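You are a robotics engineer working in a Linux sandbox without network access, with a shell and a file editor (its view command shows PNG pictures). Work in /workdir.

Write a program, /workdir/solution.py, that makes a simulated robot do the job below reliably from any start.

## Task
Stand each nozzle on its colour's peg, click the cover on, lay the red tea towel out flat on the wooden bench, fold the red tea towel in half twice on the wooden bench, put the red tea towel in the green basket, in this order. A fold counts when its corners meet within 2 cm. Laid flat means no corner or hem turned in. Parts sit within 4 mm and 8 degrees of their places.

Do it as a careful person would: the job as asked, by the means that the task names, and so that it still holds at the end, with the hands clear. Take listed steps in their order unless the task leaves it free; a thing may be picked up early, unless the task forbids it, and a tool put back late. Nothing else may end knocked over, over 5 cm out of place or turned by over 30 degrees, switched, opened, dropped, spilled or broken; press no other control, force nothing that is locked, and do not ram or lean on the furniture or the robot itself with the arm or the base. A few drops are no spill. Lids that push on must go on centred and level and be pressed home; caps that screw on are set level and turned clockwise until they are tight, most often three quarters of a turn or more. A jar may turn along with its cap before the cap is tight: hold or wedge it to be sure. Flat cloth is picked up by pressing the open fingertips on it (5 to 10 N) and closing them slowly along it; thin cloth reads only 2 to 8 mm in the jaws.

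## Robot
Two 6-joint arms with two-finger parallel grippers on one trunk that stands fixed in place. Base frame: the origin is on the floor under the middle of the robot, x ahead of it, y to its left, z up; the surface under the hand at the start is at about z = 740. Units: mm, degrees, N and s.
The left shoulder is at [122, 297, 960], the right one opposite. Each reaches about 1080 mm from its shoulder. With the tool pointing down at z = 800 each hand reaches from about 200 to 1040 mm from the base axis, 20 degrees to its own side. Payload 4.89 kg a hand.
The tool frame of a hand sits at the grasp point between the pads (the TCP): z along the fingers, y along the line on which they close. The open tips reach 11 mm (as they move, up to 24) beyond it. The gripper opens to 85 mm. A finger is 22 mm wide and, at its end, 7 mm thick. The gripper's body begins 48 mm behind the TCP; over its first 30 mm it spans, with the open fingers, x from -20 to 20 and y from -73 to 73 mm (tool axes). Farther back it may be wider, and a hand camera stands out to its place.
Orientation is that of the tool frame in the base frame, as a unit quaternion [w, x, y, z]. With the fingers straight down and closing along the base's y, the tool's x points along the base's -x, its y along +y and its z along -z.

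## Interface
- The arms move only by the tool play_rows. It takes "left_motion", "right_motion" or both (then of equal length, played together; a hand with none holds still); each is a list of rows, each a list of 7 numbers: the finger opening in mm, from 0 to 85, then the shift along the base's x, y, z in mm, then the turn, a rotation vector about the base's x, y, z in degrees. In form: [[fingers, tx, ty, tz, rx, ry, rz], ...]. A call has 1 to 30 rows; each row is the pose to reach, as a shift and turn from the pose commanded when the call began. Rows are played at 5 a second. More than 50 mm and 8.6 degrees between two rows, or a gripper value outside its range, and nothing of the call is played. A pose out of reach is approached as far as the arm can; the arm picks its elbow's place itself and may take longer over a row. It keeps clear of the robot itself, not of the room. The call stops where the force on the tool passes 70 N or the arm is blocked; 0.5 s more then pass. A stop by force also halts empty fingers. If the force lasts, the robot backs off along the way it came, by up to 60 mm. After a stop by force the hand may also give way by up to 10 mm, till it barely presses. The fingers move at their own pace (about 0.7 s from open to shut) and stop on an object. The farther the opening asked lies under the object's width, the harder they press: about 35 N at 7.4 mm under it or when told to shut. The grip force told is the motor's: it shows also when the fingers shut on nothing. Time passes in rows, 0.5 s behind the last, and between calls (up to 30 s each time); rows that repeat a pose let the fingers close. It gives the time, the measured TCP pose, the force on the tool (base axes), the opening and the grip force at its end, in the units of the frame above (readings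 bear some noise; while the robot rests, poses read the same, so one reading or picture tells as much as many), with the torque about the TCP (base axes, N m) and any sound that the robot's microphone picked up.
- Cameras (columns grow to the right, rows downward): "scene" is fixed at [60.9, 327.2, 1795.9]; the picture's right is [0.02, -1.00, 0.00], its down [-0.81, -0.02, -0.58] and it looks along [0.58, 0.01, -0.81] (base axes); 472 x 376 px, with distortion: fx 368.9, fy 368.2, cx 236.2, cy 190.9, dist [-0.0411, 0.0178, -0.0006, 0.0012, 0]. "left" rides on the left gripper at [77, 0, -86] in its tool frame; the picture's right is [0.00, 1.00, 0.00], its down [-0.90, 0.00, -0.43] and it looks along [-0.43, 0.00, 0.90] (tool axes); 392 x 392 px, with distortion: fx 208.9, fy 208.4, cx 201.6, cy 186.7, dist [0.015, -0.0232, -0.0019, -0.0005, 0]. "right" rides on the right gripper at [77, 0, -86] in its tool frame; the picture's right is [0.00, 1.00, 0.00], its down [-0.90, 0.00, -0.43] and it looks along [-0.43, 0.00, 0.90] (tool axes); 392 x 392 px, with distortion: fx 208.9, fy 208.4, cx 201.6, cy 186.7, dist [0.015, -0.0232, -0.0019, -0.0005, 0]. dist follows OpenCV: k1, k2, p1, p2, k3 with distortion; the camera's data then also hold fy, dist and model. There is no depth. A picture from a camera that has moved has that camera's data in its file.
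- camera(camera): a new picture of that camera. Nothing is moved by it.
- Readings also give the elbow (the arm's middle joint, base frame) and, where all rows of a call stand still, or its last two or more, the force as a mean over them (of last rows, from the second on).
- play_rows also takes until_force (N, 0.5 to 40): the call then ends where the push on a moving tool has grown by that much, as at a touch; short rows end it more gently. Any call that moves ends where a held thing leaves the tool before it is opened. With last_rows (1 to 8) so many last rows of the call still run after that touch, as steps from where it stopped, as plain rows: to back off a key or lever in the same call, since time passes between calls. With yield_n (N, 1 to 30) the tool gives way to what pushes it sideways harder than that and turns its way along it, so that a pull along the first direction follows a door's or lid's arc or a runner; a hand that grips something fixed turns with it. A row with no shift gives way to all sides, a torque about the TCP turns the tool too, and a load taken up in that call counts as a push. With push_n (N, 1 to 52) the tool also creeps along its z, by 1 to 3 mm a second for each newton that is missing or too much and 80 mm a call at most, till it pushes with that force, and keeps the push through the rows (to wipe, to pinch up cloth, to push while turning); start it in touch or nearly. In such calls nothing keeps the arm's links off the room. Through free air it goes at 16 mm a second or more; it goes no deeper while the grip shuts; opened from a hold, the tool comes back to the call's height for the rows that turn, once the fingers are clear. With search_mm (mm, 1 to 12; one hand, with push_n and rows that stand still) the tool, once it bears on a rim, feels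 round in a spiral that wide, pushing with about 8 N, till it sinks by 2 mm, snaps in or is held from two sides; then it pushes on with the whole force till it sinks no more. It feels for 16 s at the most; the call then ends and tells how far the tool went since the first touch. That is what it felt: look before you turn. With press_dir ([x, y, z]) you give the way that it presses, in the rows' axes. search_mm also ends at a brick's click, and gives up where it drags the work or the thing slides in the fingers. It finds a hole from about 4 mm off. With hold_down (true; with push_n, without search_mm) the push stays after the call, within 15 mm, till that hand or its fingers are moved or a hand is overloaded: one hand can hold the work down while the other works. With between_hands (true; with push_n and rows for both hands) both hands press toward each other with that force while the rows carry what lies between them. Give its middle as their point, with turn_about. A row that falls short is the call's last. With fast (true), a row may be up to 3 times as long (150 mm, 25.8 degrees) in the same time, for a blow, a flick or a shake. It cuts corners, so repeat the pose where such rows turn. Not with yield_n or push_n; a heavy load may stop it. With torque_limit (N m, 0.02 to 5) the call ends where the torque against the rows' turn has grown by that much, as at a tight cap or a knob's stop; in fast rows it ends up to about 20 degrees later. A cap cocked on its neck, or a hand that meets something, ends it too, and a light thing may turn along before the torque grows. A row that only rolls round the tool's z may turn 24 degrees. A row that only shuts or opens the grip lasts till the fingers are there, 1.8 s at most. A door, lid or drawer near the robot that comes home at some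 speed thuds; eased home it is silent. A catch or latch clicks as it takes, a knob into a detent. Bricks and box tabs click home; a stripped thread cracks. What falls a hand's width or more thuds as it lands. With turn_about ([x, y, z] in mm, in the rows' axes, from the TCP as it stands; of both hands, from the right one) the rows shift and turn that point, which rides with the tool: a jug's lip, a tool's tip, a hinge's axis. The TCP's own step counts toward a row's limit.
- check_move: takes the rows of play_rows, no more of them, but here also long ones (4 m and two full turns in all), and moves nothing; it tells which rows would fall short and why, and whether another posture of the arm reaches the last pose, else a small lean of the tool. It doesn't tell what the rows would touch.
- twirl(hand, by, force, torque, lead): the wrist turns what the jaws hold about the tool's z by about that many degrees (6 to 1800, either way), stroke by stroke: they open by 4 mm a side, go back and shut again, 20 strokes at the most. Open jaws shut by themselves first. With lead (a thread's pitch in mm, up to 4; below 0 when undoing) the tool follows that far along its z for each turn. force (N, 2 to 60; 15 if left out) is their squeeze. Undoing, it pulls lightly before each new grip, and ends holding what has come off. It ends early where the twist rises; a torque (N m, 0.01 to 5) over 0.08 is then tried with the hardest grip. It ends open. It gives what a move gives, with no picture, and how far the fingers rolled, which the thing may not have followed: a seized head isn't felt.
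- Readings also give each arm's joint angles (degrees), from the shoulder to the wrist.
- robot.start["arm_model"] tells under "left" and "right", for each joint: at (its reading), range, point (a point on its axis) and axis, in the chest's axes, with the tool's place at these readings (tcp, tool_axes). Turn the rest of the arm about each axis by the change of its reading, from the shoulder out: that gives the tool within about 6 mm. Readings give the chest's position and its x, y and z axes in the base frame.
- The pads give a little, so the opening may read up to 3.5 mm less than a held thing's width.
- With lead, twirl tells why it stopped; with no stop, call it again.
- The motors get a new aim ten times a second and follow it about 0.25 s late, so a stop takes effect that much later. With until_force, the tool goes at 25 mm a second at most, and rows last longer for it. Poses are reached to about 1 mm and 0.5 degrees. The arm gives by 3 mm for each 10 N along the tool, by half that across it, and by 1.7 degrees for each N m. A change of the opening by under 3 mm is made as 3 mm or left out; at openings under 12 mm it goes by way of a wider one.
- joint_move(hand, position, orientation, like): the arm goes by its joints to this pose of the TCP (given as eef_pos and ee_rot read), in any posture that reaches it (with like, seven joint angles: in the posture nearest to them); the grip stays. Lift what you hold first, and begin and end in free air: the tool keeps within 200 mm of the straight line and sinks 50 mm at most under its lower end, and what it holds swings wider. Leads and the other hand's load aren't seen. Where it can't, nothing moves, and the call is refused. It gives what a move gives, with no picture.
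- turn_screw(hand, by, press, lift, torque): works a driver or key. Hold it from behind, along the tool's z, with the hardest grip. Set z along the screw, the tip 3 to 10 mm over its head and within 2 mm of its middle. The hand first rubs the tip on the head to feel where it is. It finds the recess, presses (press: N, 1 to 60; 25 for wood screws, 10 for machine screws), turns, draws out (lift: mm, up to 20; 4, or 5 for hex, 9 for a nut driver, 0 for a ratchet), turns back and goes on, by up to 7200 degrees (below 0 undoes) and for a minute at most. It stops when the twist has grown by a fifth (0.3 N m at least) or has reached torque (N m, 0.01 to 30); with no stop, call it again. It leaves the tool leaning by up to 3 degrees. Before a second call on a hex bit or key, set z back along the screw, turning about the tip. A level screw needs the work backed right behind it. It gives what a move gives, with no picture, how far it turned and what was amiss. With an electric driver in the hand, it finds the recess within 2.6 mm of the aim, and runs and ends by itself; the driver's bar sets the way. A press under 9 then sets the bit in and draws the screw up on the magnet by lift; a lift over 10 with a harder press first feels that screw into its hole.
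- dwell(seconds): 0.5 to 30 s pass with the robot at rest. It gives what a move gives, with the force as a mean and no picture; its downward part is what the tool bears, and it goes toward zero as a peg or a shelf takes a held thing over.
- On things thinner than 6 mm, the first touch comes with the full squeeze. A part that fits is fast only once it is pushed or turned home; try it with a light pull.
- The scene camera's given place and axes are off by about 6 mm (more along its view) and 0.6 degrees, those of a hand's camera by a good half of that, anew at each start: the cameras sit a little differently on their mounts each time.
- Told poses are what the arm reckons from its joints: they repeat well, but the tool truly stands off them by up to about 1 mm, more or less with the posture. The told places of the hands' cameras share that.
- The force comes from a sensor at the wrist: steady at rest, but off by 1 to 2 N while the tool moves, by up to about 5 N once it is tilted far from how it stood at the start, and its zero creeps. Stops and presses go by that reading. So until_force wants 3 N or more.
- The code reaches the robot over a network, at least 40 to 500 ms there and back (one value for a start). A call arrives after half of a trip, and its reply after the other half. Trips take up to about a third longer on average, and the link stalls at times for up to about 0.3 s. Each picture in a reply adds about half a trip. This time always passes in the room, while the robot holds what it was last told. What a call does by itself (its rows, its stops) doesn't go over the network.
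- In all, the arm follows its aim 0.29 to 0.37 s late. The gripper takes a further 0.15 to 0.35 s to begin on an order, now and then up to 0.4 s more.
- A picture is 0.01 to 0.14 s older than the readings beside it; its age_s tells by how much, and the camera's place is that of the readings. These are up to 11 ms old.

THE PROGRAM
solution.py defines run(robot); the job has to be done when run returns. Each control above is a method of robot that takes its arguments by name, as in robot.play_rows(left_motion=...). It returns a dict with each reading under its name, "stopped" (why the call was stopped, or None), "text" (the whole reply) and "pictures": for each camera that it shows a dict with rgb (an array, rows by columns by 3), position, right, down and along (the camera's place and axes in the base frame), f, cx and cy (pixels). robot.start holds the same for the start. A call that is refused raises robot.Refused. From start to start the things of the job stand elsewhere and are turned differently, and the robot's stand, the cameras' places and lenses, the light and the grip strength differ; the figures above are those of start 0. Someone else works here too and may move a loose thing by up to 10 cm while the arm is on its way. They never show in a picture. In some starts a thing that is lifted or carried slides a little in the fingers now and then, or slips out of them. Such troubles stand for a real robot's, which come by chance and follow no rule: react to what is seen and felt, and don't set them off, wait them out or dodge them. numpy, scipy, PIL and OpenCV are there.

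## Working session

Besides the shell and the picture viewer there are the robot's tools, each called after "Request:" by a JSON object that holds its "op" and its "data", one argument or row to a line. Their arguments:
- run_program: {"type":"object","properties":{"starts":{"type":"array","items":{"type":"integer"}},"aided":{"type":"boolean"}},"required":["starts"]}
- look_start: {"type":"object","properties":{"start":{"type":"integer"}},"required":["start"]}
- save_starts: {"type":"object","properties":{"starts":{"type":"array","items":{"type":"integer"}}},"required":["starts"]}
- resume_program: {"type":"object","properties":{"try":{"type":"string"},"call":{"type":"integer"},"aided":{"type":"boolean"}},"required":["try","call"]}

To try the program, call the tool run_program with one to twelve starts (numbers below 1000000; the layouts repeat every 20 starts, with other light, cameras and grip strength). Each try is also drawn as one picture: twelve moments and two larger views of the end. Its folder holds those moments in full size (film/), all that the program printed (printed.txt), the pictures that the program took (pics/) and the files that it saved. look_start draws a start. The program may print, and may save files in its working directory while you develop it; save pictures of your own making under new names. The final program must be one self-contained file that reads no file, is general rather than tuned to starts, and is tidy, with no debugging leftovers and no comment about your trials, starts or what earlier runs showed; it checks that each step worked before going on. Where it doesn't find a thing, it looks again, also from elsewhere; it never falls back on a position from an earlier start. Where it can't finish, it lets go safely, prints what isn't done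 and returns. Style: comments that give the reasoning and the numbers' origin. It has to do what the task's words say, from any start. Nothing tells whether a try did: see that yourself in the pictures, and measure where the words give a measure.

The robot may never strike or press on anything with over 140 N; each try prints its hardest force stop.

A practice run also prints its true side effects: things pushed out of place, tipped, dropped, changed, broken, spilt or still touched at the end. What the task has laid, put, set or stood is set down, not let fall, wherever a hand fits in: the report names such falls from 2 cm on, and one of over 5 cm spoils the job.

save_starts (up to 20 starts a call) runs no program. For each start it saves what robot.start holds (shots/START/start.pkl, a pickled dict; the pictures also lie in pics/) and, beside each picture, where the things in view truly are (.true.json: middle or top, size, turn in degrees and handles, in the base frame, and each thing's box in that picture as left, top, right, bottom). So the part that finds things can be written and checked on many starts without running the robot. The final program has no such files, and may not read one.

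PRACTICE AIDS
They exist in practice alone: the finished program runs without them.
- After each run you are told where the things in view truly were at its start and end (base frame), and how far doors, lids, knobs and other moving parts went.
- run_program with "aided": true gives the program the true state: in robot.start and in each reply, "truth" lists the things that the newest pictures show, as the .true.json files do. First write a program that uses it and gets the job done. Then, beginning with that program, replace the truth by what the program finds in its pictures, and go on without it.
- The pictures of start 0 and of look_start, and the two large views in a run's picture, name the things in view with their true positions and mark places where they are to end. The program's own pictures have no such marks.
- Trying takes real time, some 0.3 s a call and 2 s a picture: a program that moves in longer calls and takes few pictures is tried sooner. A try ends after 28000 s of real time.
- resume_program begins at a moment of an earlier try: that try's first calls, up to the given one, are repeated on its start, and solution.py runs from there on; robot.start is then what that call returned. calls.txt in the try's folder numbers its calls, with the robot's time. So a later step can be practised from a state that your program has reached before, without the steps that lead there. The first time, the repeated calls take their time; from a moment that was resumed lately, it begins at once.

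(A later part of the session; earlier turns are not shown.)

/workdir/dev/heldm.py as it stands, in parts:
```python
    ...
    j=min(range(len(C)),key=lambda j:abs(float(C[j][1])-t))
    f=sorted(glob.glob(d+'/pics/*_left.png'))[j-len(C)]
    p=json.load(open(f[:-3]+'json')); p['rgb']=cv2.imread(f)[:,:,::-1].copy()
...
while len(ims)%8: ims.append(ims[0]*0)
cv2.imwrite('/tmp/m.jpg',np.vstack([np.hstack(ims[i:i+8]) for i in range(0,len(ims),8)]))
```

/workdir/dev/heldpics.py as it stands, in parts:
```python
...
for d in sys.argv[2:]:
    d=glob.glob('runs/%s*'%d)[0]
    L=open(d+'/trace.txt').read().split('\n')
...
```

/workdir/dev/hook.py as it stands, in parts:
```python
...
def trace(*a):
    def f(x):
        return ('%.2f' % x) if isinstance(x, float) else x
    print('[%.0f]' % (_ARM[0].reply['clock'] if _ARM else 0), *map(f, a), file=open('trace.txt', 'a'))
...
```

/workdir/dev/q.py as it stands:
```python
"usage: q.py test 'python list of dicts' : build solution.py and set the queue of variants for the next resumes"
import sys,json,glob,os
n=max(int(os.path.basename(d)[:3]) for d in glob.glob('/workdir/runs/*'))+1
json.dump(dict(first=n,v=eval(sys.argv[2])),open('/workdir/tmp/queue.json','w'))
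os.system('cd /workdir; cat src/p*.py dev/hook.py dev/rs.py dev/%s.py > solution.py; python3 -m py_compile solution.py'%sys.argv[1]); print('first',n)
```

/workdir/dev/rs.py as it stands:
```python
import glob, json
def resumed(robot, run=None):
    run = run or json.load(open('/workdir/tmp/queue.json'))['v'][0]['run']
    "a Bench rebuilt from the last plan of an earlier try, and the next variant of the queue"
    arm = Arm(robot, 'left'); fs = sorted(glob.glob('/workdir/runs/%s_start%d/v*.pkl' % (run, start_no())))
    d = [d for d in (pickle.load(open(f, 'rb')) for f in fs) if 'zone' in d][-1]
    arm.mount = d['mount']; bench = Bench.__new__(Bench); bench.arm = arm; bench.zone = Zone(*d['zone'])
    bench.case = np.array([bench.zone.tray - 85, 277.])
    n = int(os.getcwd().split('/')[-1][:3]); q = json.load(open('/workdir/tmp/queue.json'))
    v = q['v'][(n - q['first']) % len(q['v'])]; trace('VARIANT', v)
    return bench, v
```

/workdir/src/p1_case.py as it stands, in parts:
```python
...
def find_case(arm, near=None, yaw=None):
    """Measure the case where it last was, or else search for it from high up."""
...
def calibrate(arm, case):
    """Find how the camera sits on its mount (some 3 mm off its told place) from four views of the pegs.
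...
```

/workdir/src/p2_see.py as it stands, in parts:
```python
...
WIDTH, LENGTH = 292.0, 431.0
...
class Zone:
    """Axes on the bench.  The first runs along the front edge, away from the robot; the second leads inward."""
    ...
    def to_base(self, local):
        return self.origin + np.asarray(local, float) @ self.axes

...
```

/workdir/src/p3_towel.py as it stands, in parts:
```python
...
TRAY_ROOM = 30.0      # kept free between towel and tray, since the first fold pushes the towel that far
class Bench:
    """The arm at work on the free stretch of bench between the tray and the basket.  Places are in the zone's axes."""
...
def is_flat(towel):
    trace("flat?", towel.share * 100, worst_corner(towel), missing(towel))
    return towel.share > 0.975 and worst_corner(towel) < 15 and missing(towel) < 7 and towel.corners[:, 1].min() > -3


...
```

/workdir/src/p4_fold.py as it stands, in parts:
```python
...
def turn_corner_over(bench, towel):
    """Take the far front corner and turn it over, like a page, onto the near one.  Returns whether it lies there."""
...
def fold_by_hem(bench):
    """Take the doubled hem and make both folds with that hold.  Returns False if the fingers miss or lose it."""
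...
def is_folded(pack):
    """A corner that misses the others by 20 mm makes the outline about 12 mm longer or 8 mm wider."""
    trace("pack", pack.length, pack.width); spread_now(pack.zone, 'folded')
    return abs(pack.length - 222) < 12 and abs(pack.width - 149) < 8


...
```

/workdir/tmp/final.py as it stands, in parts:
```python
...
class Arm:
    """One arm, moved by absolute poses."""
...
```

Request:
{"op": "run_program", "data": {
  "starts": [102,103,104,105,106,107,108,109,110,111,116,117]
}}

```text
start 102: the program ran to its end; ended at 587 s after 270 calls; force stops 0; side effects: none; picture: runs/127_start102/film.png
truly, at the start (base frame, mm): red piping nozzle middle [477.0, 339.0, 766.0], turned -135.0 degrees; orange piping nozzle middle [368.0, 363.0, 766.0], turned -135.0 degrees; yellow piping nozzle middle [544.0, 272.0, 766.0], turned -135.0 degrees; green piping nozzle middle [410.0, 406.0, 766.0], turned -135.0 degrees; blue piping nozzle middle [502.0, 229.0, 766.0], turned -135.0 degrees; purple piping nozzle middle [435.0, 296.0, 766.0], turned -135.0 degrees; case cover middle [504.0, 476.0, 784.0], turned -135.0 degrees; red tea towel middle [741.0, 601.0, 759.0], its own corners [[838.0, 602.0, 741.0], [822.0, 529.0, 741.0], [622.0, 643.0, 741.0], [749.0, 747.0, 741.0]], 26% lying open; wooden bench top [890.0, 468.0, 740.0], turned -135.0 degrees; towel basket top [915.0, 792.0, 744.0], turned -145.0 degrees; nozzle tray middle [511.0, 373.0, 746.0], turned -135.0 degrees; nozzle leaflet middle [868.0, 74.0, 873.0], turned -138.0 degrees; nozzle case middle [614.0, 366.0, 765.0], turned -135.0 degrees
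truly, at the end (base frame, mm): red piping nozzle middle [593.0, 336.0, 782.0], turned 113.0 degrees; orange piping nozzle middle [631.0, 328.0, 782.0], turned -149.0 degrees; yellow piping nozzle middle [657.0, 358.0, 782.0], turned -88.0 degrees; green piping nozzle middle [646.0, 393.0, 782.0], turned 153.0 degrees; blue piping nozzle middle [608.0, 402.0, 782.0], turned -88.0 degrees; purple piping nozzle middle [581.0, 374.0, 782.0], turned -60.0 degrees; case cover middle [619.0, 365.0, 793.0], turned -109.0 degrees; red tea towel middle [897.0, 797.0, 748.0], its own corners [[778.0, 841.0, 745.0], [779.0, 841.0, 747.0], [778.0, 842.0, 750.0], [782.0, 836.0, 760.0]], 26% lying open; wooden bench top [890.0, 468.0, 740.0], turned -135.0 degrees; towel basket top [919.0, 795.0, 744.0], turned -146.0 degrees; green basket middle [919.0, 795.0, 760.0], turned -146.0 degrees
Done.

start 103: the program ran to its end; ended at 579 s after 285 calls; force stops 0; side effects: none; picture: runs/127_start103/film.png
truly, at the start (base frame, mm): red piping nozzle middle [477.0, 197.0, 766.0], turned -135.0 degrees; orange piping nozzle middle [368.0, 222.0, 766.0], turned -135.0 degrees; yellow piping nozzle middle [544.0, 130.0, 766.0], turned -135.0 degrees; green piping nozzle middle [410.0, 264.0, 766.0], turned -135.0 degrees; blue piping nozzle middle [502.0, 88.0, 766.0], turned -135.0 degrees; purple piping nozzle middle [435.0, 155.0, 766.0], turned -135.0 degrees; case cover middle [504.0, 334.0, 784.0], turned -135.0 degrees; red tea towel middle [741.0, 460.0, 759.0], its own corners [[838.0, 461.0, 741.0], [822.0, 387.0, 741.0], [622.0, 502.0, 741.0], [749.0, 606.0, 741.0]], 26% lying open; wooden bench top [890.0, 327.0, 740.0], turned -135.0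 degrees; towel basket top [1032.0, 706.0, 744.0], turned -139.0 degrees; nozzle leaflet middle [855.0, -64.0, 873.0], turned -138.0 degrees; nozzle case middle [614.0, 224.0, 765.0], turned -135.0 degrees; nozzle tray middle [511.0, 231.0, 746.0], turned -135.0 degrees
truly, at the end (base frame, mm): red piping nozzle middle [591.0, 198.0, 782.0], turned 106.0 degrees; orange piping nozzle middle [629.0, 186.0, 782.0], turned -142.0 degrees; yellow piping nozzle middle [657.0, 213.0, 782.0], turned -45.0 degrees; green piping nozzle middle [648.0, 251.0, 782.0], turned 161.0 degrees; blue piping nozzle middle [610.0, 262.0, 782.0], turned -97.0 degrees; purple piping nozzle middle [582.0, 234.0, 782.0], turned -41.0 degrees; case cover middle [619.0, 224.0, 793.0], turned -103.0 degrees; red tea towel middle [999.0, 700.0, 750.0], its own corners [[878.0, 712.0, 745.0], [879.0, 710.0, 747.0], [873.0, 718.0, 749.0], [878.0, 714.0, 755.0]], 25% lying open; wooden bench top [890.0, 327.0, 740.0], turned -135.0 degrees; towel basket top [1015.0, 689.0, 744.0], turned -139.0 degrees; green basket middle [1015.0, 689.0, 760.0], turned -139.0 degrees
Done.

start 104: the program ran to its end; ended at 511 s after 263 calls; force stops 0; side effects: none; picture: runs/127_start104/film.png
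truly, at the start (base frame, mm): red piping nozzle middle [477.0, 197.0, 766.0], turned -135.0 degrees; orange piping nozzle middle [368.0, 222.0, 766.0], turned -135.0 degrees; yellow piping nozzle middle [544.0, 130.0, 766.0], turned -135.0 degrees; green piping nozzle middle [410.0, 264.0, 766.0], turned -135.0 degrees; blue piping nozzle middle [502.0, 88.0, 766.0], turned -135.0 degrees; purple piping nozzle middle [435.0, 155.0, 766.0], turned -135.0 degrees; case cover middle [504.0, 334.0, 784.0], turned -135.0 degrees; red tea towel middle [741.0, 460.0, 759.0], its own corners [[838.0, 461.0, 741.0], [822.0, 387.0, 741.0], [622.0, 502.0, 741.0], [749.0, 606.0, 741.0]], 26% lying open; wooden bench top [890.0, 327.0, 740.0], turned -135.0 degrees; towel basket top [1017.0, 717.0, 744.0], turned -127.0 degrees; nozzle leaflet middle [805.0, -74.0, 873.0], turned -140.0 degrees; nozzle tray middle [511.0, 231.0, 746.0], turned -135.0 degrees; nozzle case middle [614.0, 224.0, 765.0], turned -135.0 degrees
truly, at the end (base frame, mm): red piping nozzle middle [590.0, 191.0, 782.0], turned 109.0 degrees; orange piping nozzle middle [628.0, 182.0, 782.0], turned -139.0 degrees; yellow piping nozzle middle [654.0, 210.0, 782.0], turned -96.0 degrees; green piping nozzle middle [644.0, 246.0, 782.0], turned 152.0 degrees; blue piping nozzle middle [607.0, 256.0, 782.0], turned -96.0 degrees; purple piping nozzle middle [579.0, 228.0, 782.0], turned -39.0 degrees; case cover middle [616.0, 219.0, 793.0], turned -103.0 degrees; red tea towel middle [1004.0, 724.0, 749.0], its own corners [[877.0, 716.0, 745.0], [877.0, 712.0, 747.0], [875.0, 718.0, 749.0], [885.0, 716.0, 756.0]], 26% lying open; wooden bench top [890.0, 327.0, 740.0], turned -135.0 degrees; towel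 basket top [1017.0, 717.0, 744.0], turned -127.0 degrees; green basket middle [1017.0, 717.0, 760.0], turned -127.0 degrees
Done.

start 105: the program ran to its end; ended at 522 s after 291 calls; force stops 0; side effects: none; picture: runs/127_start105/film.png
truly, at the start (base frame, mm): red piping nozzle middle [513.0, 91.0, 766.0], turned -135.0 degrees; orange piping nozzle middle [403.0, 116.0, 766.0], turned -135.0 degrees; yellow piping nozzle middle [580.0, 24.0, 766.0], turned -135.0 degrees; green piping nozzle middle [445.0, 158.0, 766.0], turned -135.0 degrees; blue piping nozzle middle [537.0, -18.0, 766.0], turned -135.0 degrees; purple piping nozzle middle [470.0, 49.0, 766.0], turned -135.0 degrees; case cover middle [540.0, 228.0, 784.0], turned -135.0 degrees; red tea towel middle [777.0, 354.0, 759.0], its own corners [[874.0, 355.0, 741.0], [857.0, 281.0, 741.0], [657.0, 396.0, 741.0], [785.0, 500.0, 741.0]], 26% lying open; wooden bench top [925.0, 221.0, 740.0], turned -135.0 degrees; towel basket top [989.0, 544.0, 744.0], turned -133.0 degrees; nozzle leaflet middle [896.0, -212.0, 873.0], turned -135.0 degrees; nozzle tray middle [547.0, 125.0, 746.0], turned -135.0 degrees; nozzle case middle [650.0, 118.0, 765.0], turned -135.0 degrees
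truly, at the end (base frame, mm): red piping nozzle middle [625.0, 90.0, 782.0], turned -66.0 degrees; orange piping nozzle middle [663.0, 81.0, 782.0], turned -136.0 degrees; yellow piping nozzle middle [689.0, 110.0, 782.0], turned 87.0 degrees; green piping nozzle middle [677.0, 146.0, 782.0], turned 150.0 degrees; blue piping nozzle middle [640.0, 156.0, 782.0], turned -88.0 degrees; purple piping nozzle middle [614.0, 128.0, 782.0], turned 142.0 degrees; case cover middle [651.0, 118.0, 793.0], turned -99.0 degrees; red tea towel middle [971.0, 550.0, 750.0], its own corners [[847.0, 556.0, 749.0], [854.0, 550.0, 748.0], [847.0, 557.0, 752.0], [853.0, 550.0, 759.0]], 25% lying open; wooden bench top [925.0, 221.0, 740.0], turned -135.0 degrees; towel basket top [989.0, 544.0, 744.0], turned -133.0 degrees; green basket middle [989.0, 544.0, 760.0], turned -133.0 degrees
Done.

start 106: the program ran to its end; ended at 637 s after 302 calls; force stops 0; side effects: none; picture: runs/127_start106/film.png
truly, at the start (base frame, mm): red piping nozzle middle [477.0, 197.0, 766.0], turned -135.0 degrees; orange piping nozzle middle [368.0, 222.0, 766.0], turned -135.0 degrees; yellow piping nozzle middle [544.0, 130.0, 766.0], turned -135.0 degrees; green piping nozzle middle [410.0, 264.0, 766.0], turned -135.0 degrees; blue piping nozzle middle [502.0, 88.0, 766.0], turned -135.0 degrees; purple piping nozzle middle [435.0, 155.0, 766.0], turned -135.0 degrees; case cover middle [504.0, 334.0, 784.0], turned -135.0 degrees; red tea towel middle [741.0, 460.0, 759.0], its own corners [[838.0, 461.0, 741.0], [822.0, 387.0, 741.0], [622.0, 502.0, 741.0], [749.0, 606.0, 741.0]], 26% lying open; wooden bench top [890.0, 327.0, 740.0], turned -135.0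 degrees; towel basket top [938.0, 671.0, 744.0], turned -139.0 degrees; nozzle case middle [614.0, 224.0, 765.0], turned -135.0 degrees; nozzle tray middle [511.0, 231.0, 746.0], turned -135.0 degrees; nozzle leaflet middle [866.0, -12.0, 873.0], turned -133.0 degrees
truly, at the end (base frame, mm): red piping nozzle middle [589.0, 193.0, 782.0], turned 109.0 degrees; orange piping nozzle middle [628.0, 184.0, 782.0], turned -139.0 degrees; yellow piping nozzle middle [654.0, 213.0, 782.0], turned -108.0 degrees; green piping nozzle middle [644.0, 250.0, 782.0], turned 150.0 degrees; blue piping nozzle middle [605.0, 259.0, 782.0], turned -96.0 degrees; purple piping nozzle middle [578.0, 230.0, 782.0], turned -39.0 degrees; case cover middle [616.0, 222.0, 793.0], turned -103.0 degrees; red tea towel middle [924.0, 673.0, 751.0], its own corners [[803.0, 704.0, 745.0], [803.0, 698.0, 746.0], [798.0, 701.0, 750.0], [807.0, 696.0, 758.0]], 24% lying open; wooden bench top [890.0, 327.0, 740.0], turned -135.0 degrees; towel basket top [938.0, 671.0, 744.0], turned -139.0 degrees; green basket middle [938.0, 671.0, 760.0], turned -139.0 degrees
Done.

start 107: the program ran to its end; ended at 635 s after 286 calls; force stops 0; side effects: none; picture: runs/127_start107/film.png
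truly, at the start (base frame, mm): red piping nozzle middle [477.0, 197.0, 766.0], turned -135.0 degrees; orange piping nozzle middle [368.0, 222.0, 766.0], turned -135.0 degrees; yellow piping nozzle middle [544.0, 130.0, 766.0], turned -135.0 degrees; green piping nozzle middle [410.0, 264.0, 766.0], turned -135.0 degrees; blue piping nozzle middle [502.0, 88.0, 766.0], turned -135.0 degrees; purple piping nozzle middle [435.0, 155.0, 766.0], turned -135.0 degrees; case cover middle [504.0, 334.0, 784.0], turned -135.0 degrees; red tea towel middle [741.0, 460.0, 759.0], its own corners [[838.0, 461.0, 741.0], [822.0, 387.0, 741.0], [622.0, 502.0, 741.0], [749.0, 606.0, 741.0]], 26% lying open; wooden bench top [890.0, 327.0, 740.0], turned -135.0 degrees; towel basket top [1022.0, 699.0, 744.0], turned -125.0 degrees; nozzle tray middle [511.0, 231.0, 746.0], turned -135.0 degrees; nozzle leaflet middle [813.0, -76.0, 873.0], turned -140.0 degrees; nozzle case middle [614.0, 224.0, 765.0], turned -135.0 degrees
truly, at the end (base frame, mm): red piping nozzle middle [587.0, 198.0, 782.0], turned 149.0 degrees; orange piping nozzle middle [625.0, 187.0, 782.0], turned -141.0 degrees; yellow piping nozzle middle [652.0, 214.0, 782.0], turned -93.0 degrees; green piping nozzle middle [643.0, 251.0, 782.0], turned 149.0 degrees; blue piping nozzle middle [606.0, 262.0, 782.0], turned -98.0 degrees; purple piping nozzle middle [577.0, 236.0, 782.0], turned -39.0 degrees; case cover middle [615.0, 224.0, 793.0], turned -103.0 degrees; red tea towel middle [1002.0, 695.0, 750.0], its own corners [[879.0, 680.0, 745.0], [885.0, 682.0, 748.0], [877.0, 688.0, 749.0], [882.0, 684.0, 755.0]], 25% lying open; wooden bench top [890.0, 327.0, 740.0], turned -135.0 degrees; towel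 basket top [1022.0, 699.0, 744.0], turned -125.0 degrees; green basket middle [1022.0, 699.0, 760.0], turned -125.0 degrees
Done.

start 108: the program ran to its end; ended at 572 s after 274 calls; force stops 0; side effects: none; picture: runs/127_start108/film.png
truly, at the start (base frame, mm): red piping nozzle middle [477.0, 197.0, 766.0], turned -135.0 degrees; orange piping nozzle middle [368.0, 222.0, 766.0], turned -135.0 degrees; yellow piping nozzle middle [544.0, 130.0, 766.0], turned -135.0 degrees; green piping nozzle middle [410.0, 264.0, 766.0], turned -135.0 degrees; blue piping nozzle middle [502.0, 88.0, 766.0], turned -135.0 degrees; purple piping nozzle middle [435.0, 155.0, 766.0], turned -135.0 degrees; case cover middle [504.0, 334.0, 784.0], turned -135.0 degrees; red tea towel middle [741.0, 460.0, 759.0], its own corners [[838.0, 461.0, 741.0], [822.0, 387.0, 741.0], [622.0, 502.0, 741.0], [749.0, 606.0, 741.0]], 26% lying open; wooden bench top [890.0, 327.0, 740.0], turned -135.0 degrees; towel basket top [940.0, 684.0, 744.0], turned -127.0 degrees; nozzle case middle [614.0, 224.0, 765.0], turned -135.0 degrees; nozzle tray middle [511.0, 231.0, 746.0], turned -135.0 degrees; nozzle leaflet middle [889.0, -61.0, 873.0], turned -137.0 degrees
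truly, at the end (base frame, mm): red piping nozzle middle [587.0, 201.0, 782.0], turned 112.0 degrees; orange piping nozzle middle [625.0, 190.0, 782.0], turned -145.0 degrees; yellow piping nozzle middle [652.0, 218.0, 782.0], turned -93.0 degrees; green piping nozzle middle [643.0, 254.0, 782.0], turned 150.0 degrees; blue piping nozzle middle [606.0, 265.0, 782.0], turned -98.0 degrees; purple piping nozzle middle [577.0, 239.0, 782.0], turned -37.0 degrees; case cover middle [615.0, 227.0, 793.0], turned -103.0 degrees; red tea towel middle [922.0, 678.0, 754.0], its own corners [[798.0, 673.0, 749.0], [804.0, 676.0, 749.0], [799.0, 690.0, 747.0], [801.0, 683.0, 756.0]], 22% lying open; wooden bench top [890.0, 327.0, 740.0], turned -135.0 degrees; towel basket top [940.0, 684.0, 744.0], turned -127.0 degrees; green basket middle [940.0, 684.0, 760.0], turned -127.0 degrees
Done.

start 109: the program ran to its end; ended at 611 s after 274 calls; force stops 0; side effects: none; picture: runs/127_start109/film.png
truly, at the start (base frame, mm): red piping nozzle middle [477.0, 197.0, 766.0], turned -135.0 degrees; orange piping nozzle middle [368.0, 222.0, 766.0], turned -135.0 degrees; yellow piping nozzle middle [544.0, 130.0, 766.0], turned -135.0 degrees; green piping nozzle middle [410.0, 264.0, 766.0], turned -135.0 degrees; blue piping nozzle middle [502.0, 88.0, 766.0], turned -135.0 degrees; purple piping nozzle middle [435.0, 155.0, 766.0], turned -135.0 degrees; case cover middle [504.0, 334.0, 784.0], turned -135.0 degrees; red tea towel middle [741.0, 460.0, 759.0], its own corners [[838.0, 461.0, 741.0], [822.0, 387.0, 741.0], [622.0, 502.0, 741.0], [749.0, 606.0, 741.0]], 26% lying open; wooden bench top [890.0, 327.0, 740.0], turned -135.0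 degrees; towel basket top [987.0, 697.0, 744.0], turned -111.0 degrees; nozzle leaflet middle [840.0, -81.0, 873.0], turned -138.0 degrees; nozzle case middle [614.0, 224.0, 765.0], turned -135.0 degrees; nozzle tray middle [511.0, 231.0, 746.0], turned -135.0 degrees
truly, at the end (base frame, mm): red piping nozzle middle [588.0, 198.0, 782.0], turned 113.0 degrees; orange piping nozzle middle [624.0, 187.0, 782.0], turned 166.0 degrees; yellow piping nozzle middle [652.0, 213.0, 782.0], turned -94.0 degrees; green piping nozzle middle [644.0, 251.0, 782.0], turned 148.0 degrees; blue piping nozzle middle [607.0, 262.0, 782.0], turned -99.0 degrees; purple piping nozzle middle [578.0, 236.0, 782.0], turned -38.0 degrees; case cover middle [616.0, 225.0, 793.0], turned -103.0 degrees; red tea towel middle [971.0, 693.0, 750.0], its own corners [[857.0, 646.0, 745.0], [864.0, 643.0, 746.0], [853.0, 647.0, 748.0], [861.0, 646.0, 759.0]], 26% lying open; wooden bench top [890.0, 327.0, 740.0], turned -135.0 degrees; towel basket top [987.0, 697.0, 744.0], turned -111.0 degrees; green basket middle [987.0, 697.0, 760.0], turned -111.0 degrees
Done.

start 110: the program ran to its end; ended at 617 s after 296 calls; force stops 0; side effects: none; picture: runs/127_start110/film.png
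truly, at the start (base frame, mm): red piping nozzle middle [477.0, 197.0, 766.0], turned -135.0 degrees; orange piping nozzle middle [368.0, 222.0, 766.0], turned -135.0 degrees; yellow piping nozzle middle [544.0, 130.0, 766.0], turned -135.0 degrees; green piping nozzle middle [410.0, 264.0, 766.0], turned -135.0 degrees; blue piping nozzle middle [502.0, 88.0, 766.0], turned -135.0 degrees; purple piping nozzle middle [435.0, 155.0, 766.0], turned -135.0 degrees; case cover middle [504.0, 334.0, 784.0], turned -135.0 degrees; red tea towel middle [741.0, 460.0, 759.0], its own corners [[838.0, 461.0, 741.0], [822.0, 387.0, 741.0], [622.0, 502.0, 741.0], [749.0, 606.0, 741.0]], 26% lying open; wooden bench top [890.0, 327.0, 740.0], turned -135.0 degrees; towel basket top [1013.0, 692.0, 744.0], turned -152.0 degrees; nozzle leaflet middle [800.0, -91.0, 873.0], turned -127.0 degrees; nozzle case middle [614.0, 224.0, 765.0], turned -135.0 degrees; nozzle tray middle [511.0, 231.0, 746.0], turned -135.0 degrees
truly, at the end (base frame, mm): red piping nozzle middle [589.0, 199.0, 782.0], turned 111.0 degrees; orange piping nozzle middle [628.0, 189.0, 782.0], turned -141.0 degrees; yellow piping nozzle middle [654.0, 217.0, 782.0], turned -97.0 degrees; green piping nozzle middle [643.0, 254.0, 782.0], turned 150.0 degrees; blue piping nozzle middle [606.0, 264.0, 782.0], turned -96.0 degrees; purple piping nozzle middle [579.0, 235.0, 782.0], turned -37.0 degrees; case cover middle [617.0, 226.0, 793.0], turned -103.0 degrees; red tea towel middle [987.0, 694.0, 751.0], its own corners [[873.0, 742.0, 747.0], [874.0, 736.0, 748.0], [874.0, 746.0, 749.0], [876.0, 739.0, 759.0]], 25% lying open; wooden bench top [890.0, 327.0, 740.0], turned -135.0 degrees; towel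 basket top [1006.0, 685.0, 744.0], turned -152.0 degrees; green basket middle [1006.0, 685.0, 760.0], turned -152.0 degrees; door lever middle [1007.0, 1165.0, 1021.0], turned to -0.0 degrees (shut 0.0, open 40.0)
truly, parts that move: door lever turns from 0 (shut) to 40 (open) degrees: -0 at the start, -0 to -0 on the way, -0 at the end
Done.

start 111: the program ran to its end; ended at 743 s after 332 calls; force stops 0; side effects: none; picture: runs/127_start111/film.png
truly, at the start (base frame, mm): red piping nozzle middle [583.0, 233.0, 766.0], turned -135.0 degrees; orange piping nozzle middle [474.0, 257.0, 766.0], turned -135.0 degrees; yellow piping nozzle middle [651.0, 165.0, 766.0], turned -135.0 degrees; green piping nozzle middle [516.0, 300.0, 766.0], turned -135.0 degrees; blue piping nozzle middle [608.0, 123.0, 766.0], turned -135.0 degrees; purple piping nozzle middle [541.0, 190.0, 766.0], turned -135.0 degrees; case cover middle [610.0, 370.0, 784.0], turned -135.0 degrees; red tea towel middle [846.0, 495.0, 759.0], its own corners [[944.0, 497.0, 741.0], [928.0, 422.0, 741.0], [731.0, 543.0, 741.0], [847.0, 643.0, 741.0]], 26% lying open; wooden bench top [996.0, 362.0, 740.0], turned -135.0 degrees; towel basket top [1039.0, 665.0, 744.0], turned -111.0 degrees; nozzle tray middle [617.0, 267.0, 746.0], turned -135.0 degrees; nozzle case middle [721.0, 260.0, 765.0], turned -135.0 degrees; nozzle leaflet middle [969.0, -50.0, 873.0], turned -135.0 degrees
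truly, at the end (base frame, mm): red piping nozzle middle [699.0, 229.0, 782.0], turned 107.0 degrees; orange piping nozzle middle [737.0, 220.0, 782.0], turned -137.0 degrees; yellow piping nozzle middle [764.0, 247.0, 782.0], turned -92.0 degrees; green piping nozzle middle [753.0, 284.0, 782.0], turned 150.0 degrees; blue piping nozzle middle [716.0, 294.0, 782.0], turned -102.0 degrees; purple piping nozzle middle [688.0, 266.0, 782.0], turned 58.0 degrees; case cover middle [725.0, 257.0, 793.0], turned -101.0 degrees; red tea towel middle [1030.0, 665.0, 749.0], its own corners [[912.0, 646.0, 745.0], [904.0, 617.0, 745.0], [903.0, 630.0, 749.0], [919.0, 648.0, 761.0]], 28% lying open; wooden bench top [996.0, 362.0, 740.0], turned -135.0 degrees; towel basket top [1040.0, 665.0, 744.0], turned -111.0 degrees; green basket middle [1040.0, 665.0, 760.0], turned -111.0 degrees
Not done: folding

start 116: the program ran to its end; ended at 504 s after 251 calls; force stops 0; side effects: none; picture: runs/127_start116/film.png
truly, at the start (base frame, mm): red piping nozzle middle [548.0, 268.0, 766.0], turned -135.0 degrees; orange piping nozzle middle [438.0, 293.0, 766.0], turned -135.0 degrees; yellow piping nozzle middle [615.0, 201.0, 766.0], turned -135.0 degrees; green piping nozzle middle [481.0, 335.0, 766.0], turned -135.0 degrees; blue piping nozzle middle [573.0, 158.0, 766.0], turned -135.0 degrees; purple piping nozzle middle [506.0, 226.0, 766.0], turned -135.0 degrees; case cover middle [575.0, 405.0, 784.0], turned -135.0 degrees; red tea towel middle [812.0, 530.0, 759.0], its own corners [[909.0, 532.0, 741.0], [893.0, 458.0, 741.0], [693.0, 573.0, 741.0], [820.0, 677.0, 741.0]], 26% lying open; wooden bench top [960.0, 397.0, 740.0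], turned -135.0 degrees; towel basket top [1008.0, 721.0, 744.0], turned -119.0 degrees; nozzle tray middle [582.0, 302.0, 746.0], turned -135.0 degrees; nozzle case middle [685.0, 295.0, 765.0], turned -135.0 degrees; nozzle leaflet middle [919.0, 23.0, 873.0], turned -136.0 degrees
truly, at the end (base frame, mm): red piping nozzle middle [661.0, 270.0, 782.0], turned 114.0 degrees; orange piping nozzle middle [698.0, 258.0, 782.0], turned -138.0 degrees; yellow piping nozzle middle [726.0, 286.0, 782.0], turned -96.0 degrees; green piping nozzle middle [716.0, 325.0, 782.0], turned 165.0 degrees; blue piping nozzle middle [678.0, 334.0, 782.0], turned -106.0 degrees; purple piping nozzle middle [652.0, 307.0, 782.0], turned -52.0 degrees; case cover middle [689.0, 296.0, 793.0], turned -99.0 degrees; red tea towel middle [993.0, 720.0, 753.0], its own corners [[874.0, 700.0, 745.0], [876.0, 699.0, 747.0], [868.0, 705.0, 751.0], [875.0, 704.0, 760.0]], 24% lying open; wooden bench top [960.0, 397.0, 740.0], turned -135.0 degrees; towel basket top [1013.0, 725.0, 744.0], turned -119.0 degrees; green basket middle [1013.0, 725.0, 760.0], turned -119.0 degrees
Done.

start 117: the program ran to its end; ended at 550 s after 278 calls; force stops 0; side effects: none; picture: runs/127_start117/film.png
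truly, at the start (base frame, mm): red piping nozzle middle [477.0, 197.0, 766.0], turned -135.0 degrees; orange piping nozzle middle [368.0, 222.0, 766.0], turned -135.0 degrees; yellow piping nozzle middle [544.0, 130.0, 766.0], turned -135.0 degrees; green piping nozzle middle [410.0, 264.0, 766.0], turned -135.0 degrees; blue piping nozzle middle [502.0, 88.0, 766.0], turned -135.0 degrees; purple piping nozzle middle [435.0, 155.0, 766.0], turned -135.0 degrees; case cover middle [504.0, 334.0, 784.0], turned -135.0 degrees; red tea towel middle [741.0, 460.0, 759.0], its own corners [[838.0, 461.0, 741.0], [822.0, 387.0, 741.0], [622.0, 502.0, 741.0], [749.0, 606.0, 741.0]], 26% lying open; wooden bench top [890.0, 327.0, 740.0], turned -135.0 degrees; towel basket top [955.0, 699.0, 744.0], turned -133.0 degrees; nozzle tray middle [511.0, 231.0, 746.0], turned -135.0 degrees; nozzle leaflet middle [824.0, -100.0, 873.0], turned -134.0 degrees; nozzle case middle [614.0, 224.0, 765.0], turned -135.0 degrees
truly, at the end (base frame, mm): red piping nozzle middle [593.0, 192.0, 782.0], turned 110.0 degrees; orange piping nozzle middle [631.0, 182.0, 782.0], turned -143.0 degrees; yellow piping nozzle middle [659.0, 210.0, 782.0], turned -98.0 degrees; green piping nozzle middle [648.0, 246.0, 782.0], turned 150.0 degrees; blue piping nozzle middle [611.0, 257.0, 782.0], turned -98.0 degrees; purple piping nozzle middle [584.0, 230.0, 782.0], turned -33.0 degrees; case cover middle [620.0, 220.0, 793.0], turned -103.0 degrees; red tea towel middle [938.0, 704.0, 751.0], its own corners [[812.0, 710.0, 745.0], [818.0, 705.0, 747.0], [814.0, 717.0, 748.0], [818.0, 709.0, 754.0]], 25% lying open; wooden bench top [890.0, 327.0, 740.0], turned -135.0 degrees; towel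 basket top [955.0, 699.0, 744.0], turned -133.0 degrees; green basket middle [955.0, 699.0, 760.0], turned -133.0 degrees
Done.
```

```bash
cd /workdir; mkdir -p old/v127 && cp src/*.py solution.py old/v127/; ls runs/127_start111; cat > dev/pm.py <<'E'
"pm.py run_start first last cols : montage of the program's own pictures (counted from the end if negative)"
import sys,glob,cv2,numpy as np
d=glob.glob('runs/%s*'%sys.argv[1])[0]; fs=sorted(glob.glob(d+'/pics/*_left.png'))[int(sys.argv[2]):int(sys.argv[3]) or None]; n=int(sys.argv[4]); s=float(sys.argv[5]) if len(sys.argv)>5 else 1
out=[]
for f in fs:
    im=cv2.resize(cv2.imread(f),None,fx=s,fy=s,interpolation=cv2.INTER_AREA if s<1 else cv2.INTER_CUBIC); cv2.putText(im,f.split('/')[-1][:3],(5,20),0,0.7,(0,255,255),2); out.append(im)
while len(out)%n: out.append(out[0]*0)
cv2.imwrite('/tmp/m.jpg',np.vstack([np.hstack(out[i:i+n]) for i in range(0,len(out),n)]))
E
python3 dev/pm.py 127_start111 -30 0 6 0.75
```

```text
calls.txt
film
film.png
pics
printed.txt
solution.py
```

View /tmp/m.jpg

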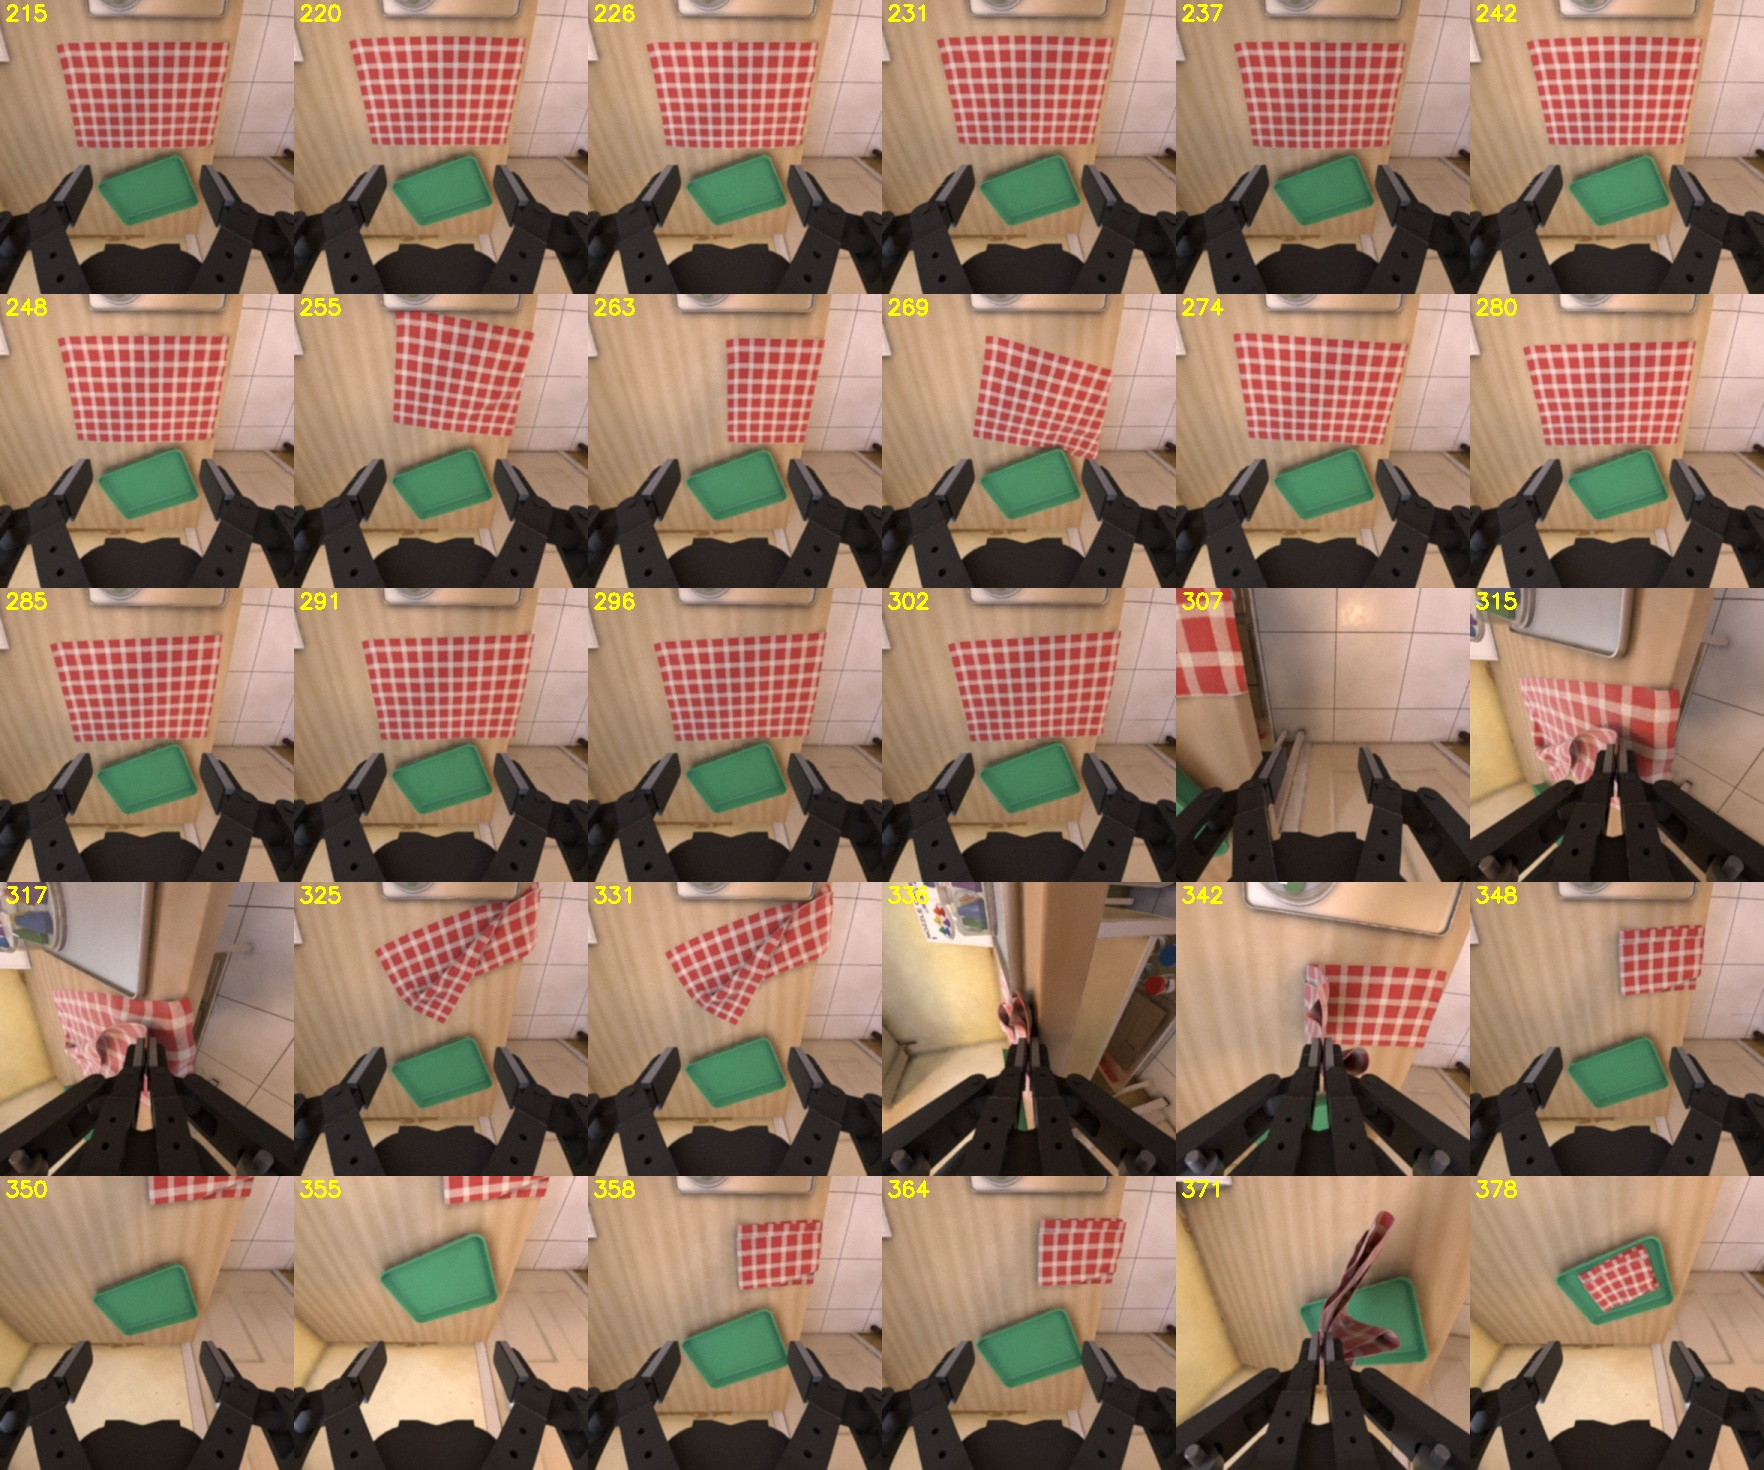

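View /workdir/runs/127_start108/film.png

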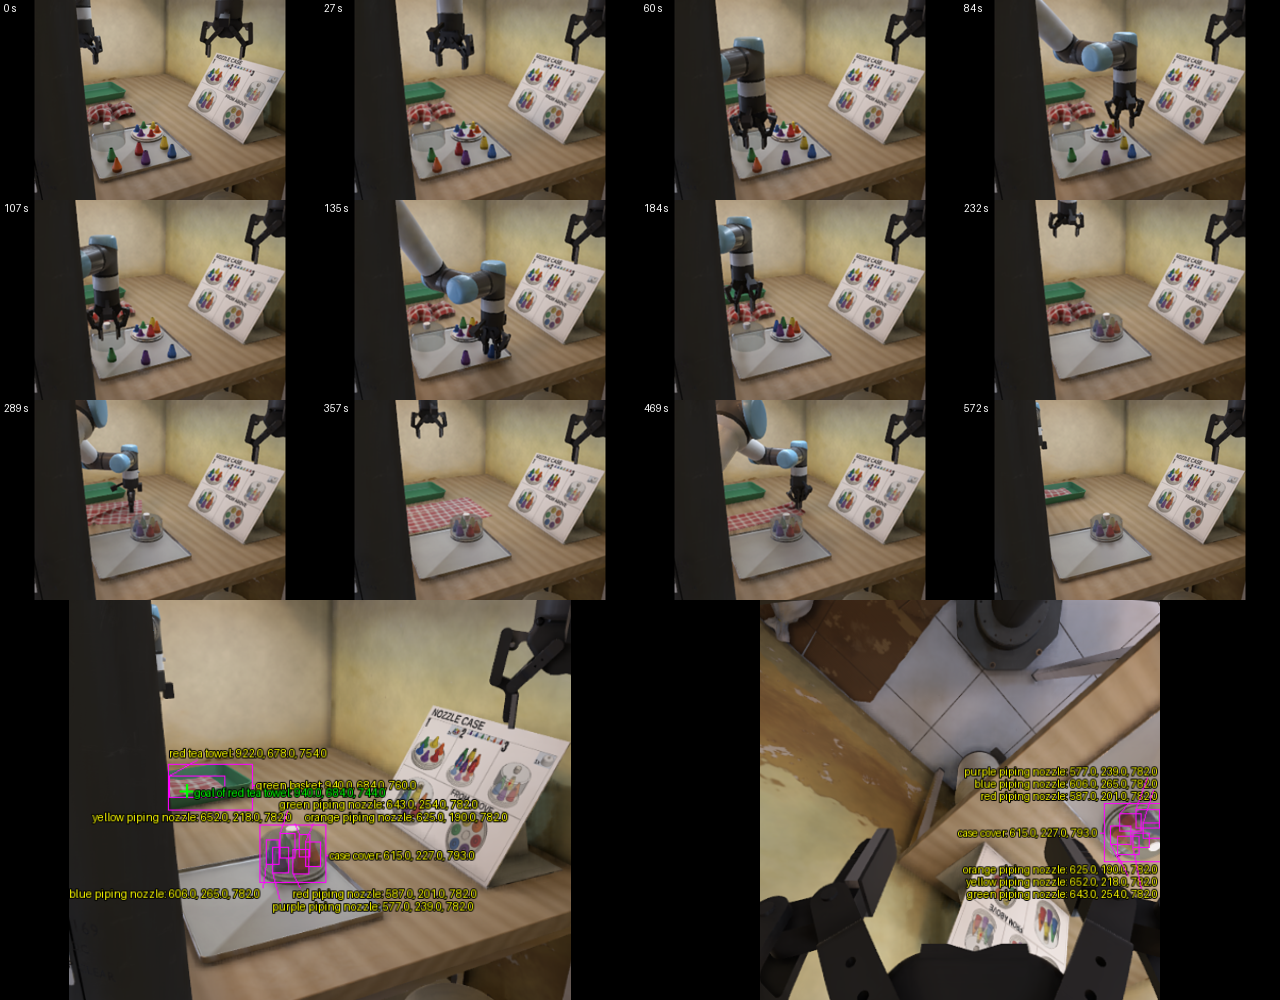

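```bash
cd /workdir; for d in runs/1[01][0-9]_*; do if grep -q EXP2 $d/trace.txt 2>/dev/null; then echo "$d $(grep VARIANT $d/trace.txt | cut -d' ' -f3-)"; grep "PRE\|EXP" $d/trace.txt | cut -d' ' -f2- | tr '\n' ' '; echo; fi; done; cat > dev/dr4.py <<'E'
import sys,glob,re,ast,numpy as np
def corners(l): return np.array(ast.literal_eval(re.search(r'\[\[.*?\]\]',l).group(0)),float)
f=lambda v:'('+','.join('%.0f'%x for x in v)+')'
for r in sys.argv[1:]:
  for d in sorted(glob.glob(f'runs/{r}_start*'),key=lambda d:int(d.split('start')[-1])):
    L=open(d+'/trace.txt').read().split('\n')
    T=[corners(l) for l in L if 'TOWEL' in l and 'turn_corn' in l][:3]; H=[corners(l) for l in L if 'SPREAD held' in l][:1]
    if len(T)<3: continue
    H=H[0][:,:2]
    print(d[5:].replace('_start','/').ljust(8),'c0',f(T[0][0]),'c1',f(T[0][1]),'c2',f(T[0][2]),'c3',f(T[0][3]),'span %.0f'%np.linalg.norm(T[0][0]-T[0][2]),'drag',f([T[1][2][0]-T[0][2][0],T[2][2][0]-T[1][2][0],H[2][0]-T[2][2][0]]),'c0',f(H[0]-T[0][0]),'c1',f(H[1]-T[0][1]))
E
python3 dev/dr4.py 115 116
```

```text
runs/108_start78 {'run': '107', 'deg': 22}
PRE [[-16, -95, 0], [10, -6, 0], [1, -2, -1], [1, -1, 0]] EXP c2 [-154.7  -12.7    4. ] drag [-18.4  -2.8] [-8.5  1.4] c0 [ -22.4 -149.1] c1 [ 16.2 -10.7] EXP2 held [-2.8  1.4 30. ] free [ 4.9 -0.7 26. ] 
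runs/109_start78 {'run': '107', 'mode': 'line', 'by': [-25, -120]}
PRE [[-1, -129, 0], [29, -5, 0], [0, 0, 0], [1, -1, 0]] EXP c2 [-154.7  -12.7    4. ] drag [-17.   -1.4] [-3.5  0.7] c0 [ -13.9 -159.1] c1 [33.2 -9.3] EXP2 held [-9.9  2.9 25. ] free [-3.5  2.1 21. ] 
runs/110_start78 {'run': '107', 'deg': 30}
PRE [[-37, -141, 0], [21, -7, 0], [1, -1, 0], [1, 0, 3]] EXP c2 [-154.7  -12.7    4. ] drag [-14.9  -2.1] [-7.8  0.7] c0 [ -33.7 -143.4] c1 [ 19.8 -10. ] EXP2 held [-3.5  2.1 29. ] free [ 2.1  0.7 24. ] 
runs/111_start78 {'run': '107', 'mode': 'line', 'by': [-50, -160]}
PRE [[-27, -189, 0], [46, -15, 0], [-11, -2, -14], [-10, -3, -11]] EXP c2 [-154.7  -12.7    4. ] drag [-19.1  -2.1] [-2.8  0. ] c0 [ -11.2 -181.7] c1 [ 45.2 -17.1] EXP2 held [-9.9 -2.8 35. ] free [-2.1 -7.8 26. ] 
runs/112_start78 {'run': '107', 'mode': 'line', 'by': [-35, -120], 'top': 125, 'end': 70}
PRE [[-12, -140, 0], [28, -5, 0], [1, -1, 0], [0, 0, 0]] EXP c2 [-154.7  -12.7    4. ] drag [-36.8  -7. ] [-10.6   5. ] c0 [ -35.2 -178.8] c1 [ 26.1 -33.3] EXP2 held [-7.8  0.7 46. ] free [-3.5 -0.7 41. ] 
runs/113_start78 {'run': '107', 'mode': 'line', 'by': [-35, -120], 'bulge': 20}
PRE [[-10, -137, 0], [28, -6, 0], [1, -1, 0], [0, 0, 0]] EXP c2 [-154.7  -12.7    4. ] drag [-29.   -0.6] [-3.5  0.7] c0 [ -16.8 -171.8] c1 [ 37.4 -15. ] EXP2 held [-10.6   2.2  30. ] free [-4.2 -1.4 27. ] 
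runs/114_start78 {'run': '107', 'mode': 'line', 'by': [-80, -110]}
PRE [[-58, -122, 0], [13, -4, 0], [0, -3, -3], [1, 1, 4]] EXP c2 [-154.7  -12.7    4. ] drag [-13.4  -2.1] [-17.   -4.2] c0 [ -62.  -144.8] c1 [ 17.6 -16.3] EXP2 held [ 0.7  6.4 33. ] free [ 1.4  9.9 20. ] 
115/63   c0 (162,287) c1 (-97,418) c2 (-145,-11) c3 (147,-14) span 428 drag (-15,-4,-1) c0 (-12,-27) c1 (3,-3)
115/68   c0 (171,285) c1 (-87,420) c2 (-153,-6) c3 (140,-14) span 435 drag (-15,-6,-1) c0 (-18,-27) c1 (1,-3)
115/72   c0 (195,284) c1 (-59,420) c2 (-123,-6) c3 (167,-15) span 430 drag (-16,-8,-7) c0 (-20,-32) c1 (2,-5)
115/75   c0 (172,286) c1 (-84,418) c2 (-145,-9) c3 (148,-12) span 433 drag (-28,-3,0) c0 (-21,-37) c1 (0,-8)
115/77   c0 (164,282) c1 (-90,422) c2 (-155,-4) c3 (136,-14) span 428 drag (-35,-14,-13) c0 (-37,-50) c1 (1,-10)
115/78   c0 (171,284) c1 (-85,420) c2 (-151,-6) c3 (141,-14) span 433 drag (-12,-3,0) c0 (-15,-22) c1 (-1,-3)
115/79   c0 (175,296) c1 (-80,421) c2 (-151,-5) c3 (142,-15) span 444 drag (-20,-11,-2) c0 (-23,-51) c1 (5,-5)
115/82   c0 (164,287) c1 (-92,421) c2 (-154,-8) c3 (140,-14) span 434 drag (-40,-16,-2) c0 (-33,-44) c1 (0,-7)
115/83   c0 (164,288) c1 (-93,420) c2 (-147,-11) c3 (146,-13) span 431 drag (-30,-11,-15) c0 (-30,-57) c1 (4,-14)
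115/85   c0 (165,285) c1 (-92,420) c2 (-159,-6) c3 (135,-14) span 435 drag (-15,-2,0) c0 (-19,-28) c1 (-1,-3)
115/87   c0 (164,294) c1 (-91,419) c2 (-148,-6) c3 (143,-15) span 433 drag (-33,-14,-20) c0 (-34,-70) c1 (1,-17)
115/88   c0 (158,289) c1 (-97,419) c2 (-145,-8) c3 (146,-15) span 424 drag (-29,-10,-11) c0 (-26,-44) c1 (2,-8)
116/89   c0 (172,289) c1 (-84,419) c2 (-144,-8) c3 (149,-15) span 434 drag (-20,-17,-15) c0 (-27,-52) c1 (2,-10)
116/90   c0 (171,284) c1 (-82,422) c2 (-147,-5) c3 (145,-12) span 430 drag (-12,-2,0) c0 (-9,-19) c1 (0,-2)
116/91   c0 (167,288) c1 (-90,421) c2 (-147,-4) c3 (146,-10) span 429 drag (-34,-10,-5) c0 (-29,-47) c1 (0,-11)
116/92   c0 (169,286) c1 (-88,419) c2 (-152,-10) c3 (141,-14) span 437 drag (-16,-2,0) c0 (-18,-31) c1 (2,-4)
116/93   c0 (162,286) c1 (-93,421) c2 (-154,-7) c3 (139,-12) span 431 drag (-34,-9,-3) c0 (-24,-44) c1 (2,-11)
116/94   c0 (172,286) c1 (-83,420) c2 (-153,-5) c3 (141,-14) span 436 drag (-33,-3,0) c0 (-25,-41) c1 (1,-7)
116/95   c0 (172,292) c1 (-89,419) c2 (-157,-7) c3 (139,-15) span 445 drag (-22,-2,0) c0 (-25,-37) c1 (0,-6)
116/96   c0 (161,292) c1 (-87,419) c2 (-150,-5) c3 (140,-15) span 430 drag (-22,-15,-4) c0 (-28,-52) c1 (-2,-7)
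116/97   c0 (164,290) c1 (-91,418) c2 (-148,-10) c3 (143,-14) span 433 drag (-10,-3,0) c0 (-5,-30) c1 (2,-4)
116/98   c0 (165,291) c1 (-92,423) c2 (-148,-7) c3 (147,-13) span 432 drag (-33,-21,-9) c0 (-34,-60) c1 (-1,-18)
116/99   c0 (167,290) c1 (-84,420) c2 (-147,-5) c3 (145,-14) span 431 drag (-12,0,-1) c0 (-12,-29) c1 (0,-2)
116/101  c0 (156,291) c1 (-96,419) c2 (-157,-6) c3 (134,-18) span 431 drag (-11,-2,0) c0 (-8,-30) c1 (0,-1)
```

```bash
cd /workdir; grep camera runs/127_start111/calls.txt | tail -19 | tr '\n' ';'; cat > dev/g21.py <<'E'
@guarded
def run(robot):
    arm = Arm(robot, "left")
    case = find_case(arm); calibrate(arm, case); case = find_case(arm, case.centre)
    bench = Bench(arm, case)
    middle = bench.zone.tray + TRAY_ROOM + WIDTH / 2
    bench.zone = Zone(bench.zone.to_base([middle, 0]), bench.zone.inward, bench.zone.tray - middle); bench.case -= [middle, 0]
    towel = bench.towel(); is_flat(towel)
    turn_corner_over(bench, towel) and fold_by_hem(bench); is_folded(bench.towel())
E
python3 dev/q.py g21 "[dict(run='127')]"
```

```text
237 494.1 s camera;242 506.6 s camera;247 519.7 s camera;252 532.1 s camera;257 544.6 s camera;262 558.1 s camera;269 584.6 s camera;271 587.4 s camera;279 603.1 s camera;284 613.0 s camera;289 625.8 s camera;294 649.5 s camera;300 663.7 s camera;302 666.0 s camera;307 677.3 s camera;309 679.7 s camera;315 692.6 s camera;322 712.6 s camera;328 731.2 s camera;first 128
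```

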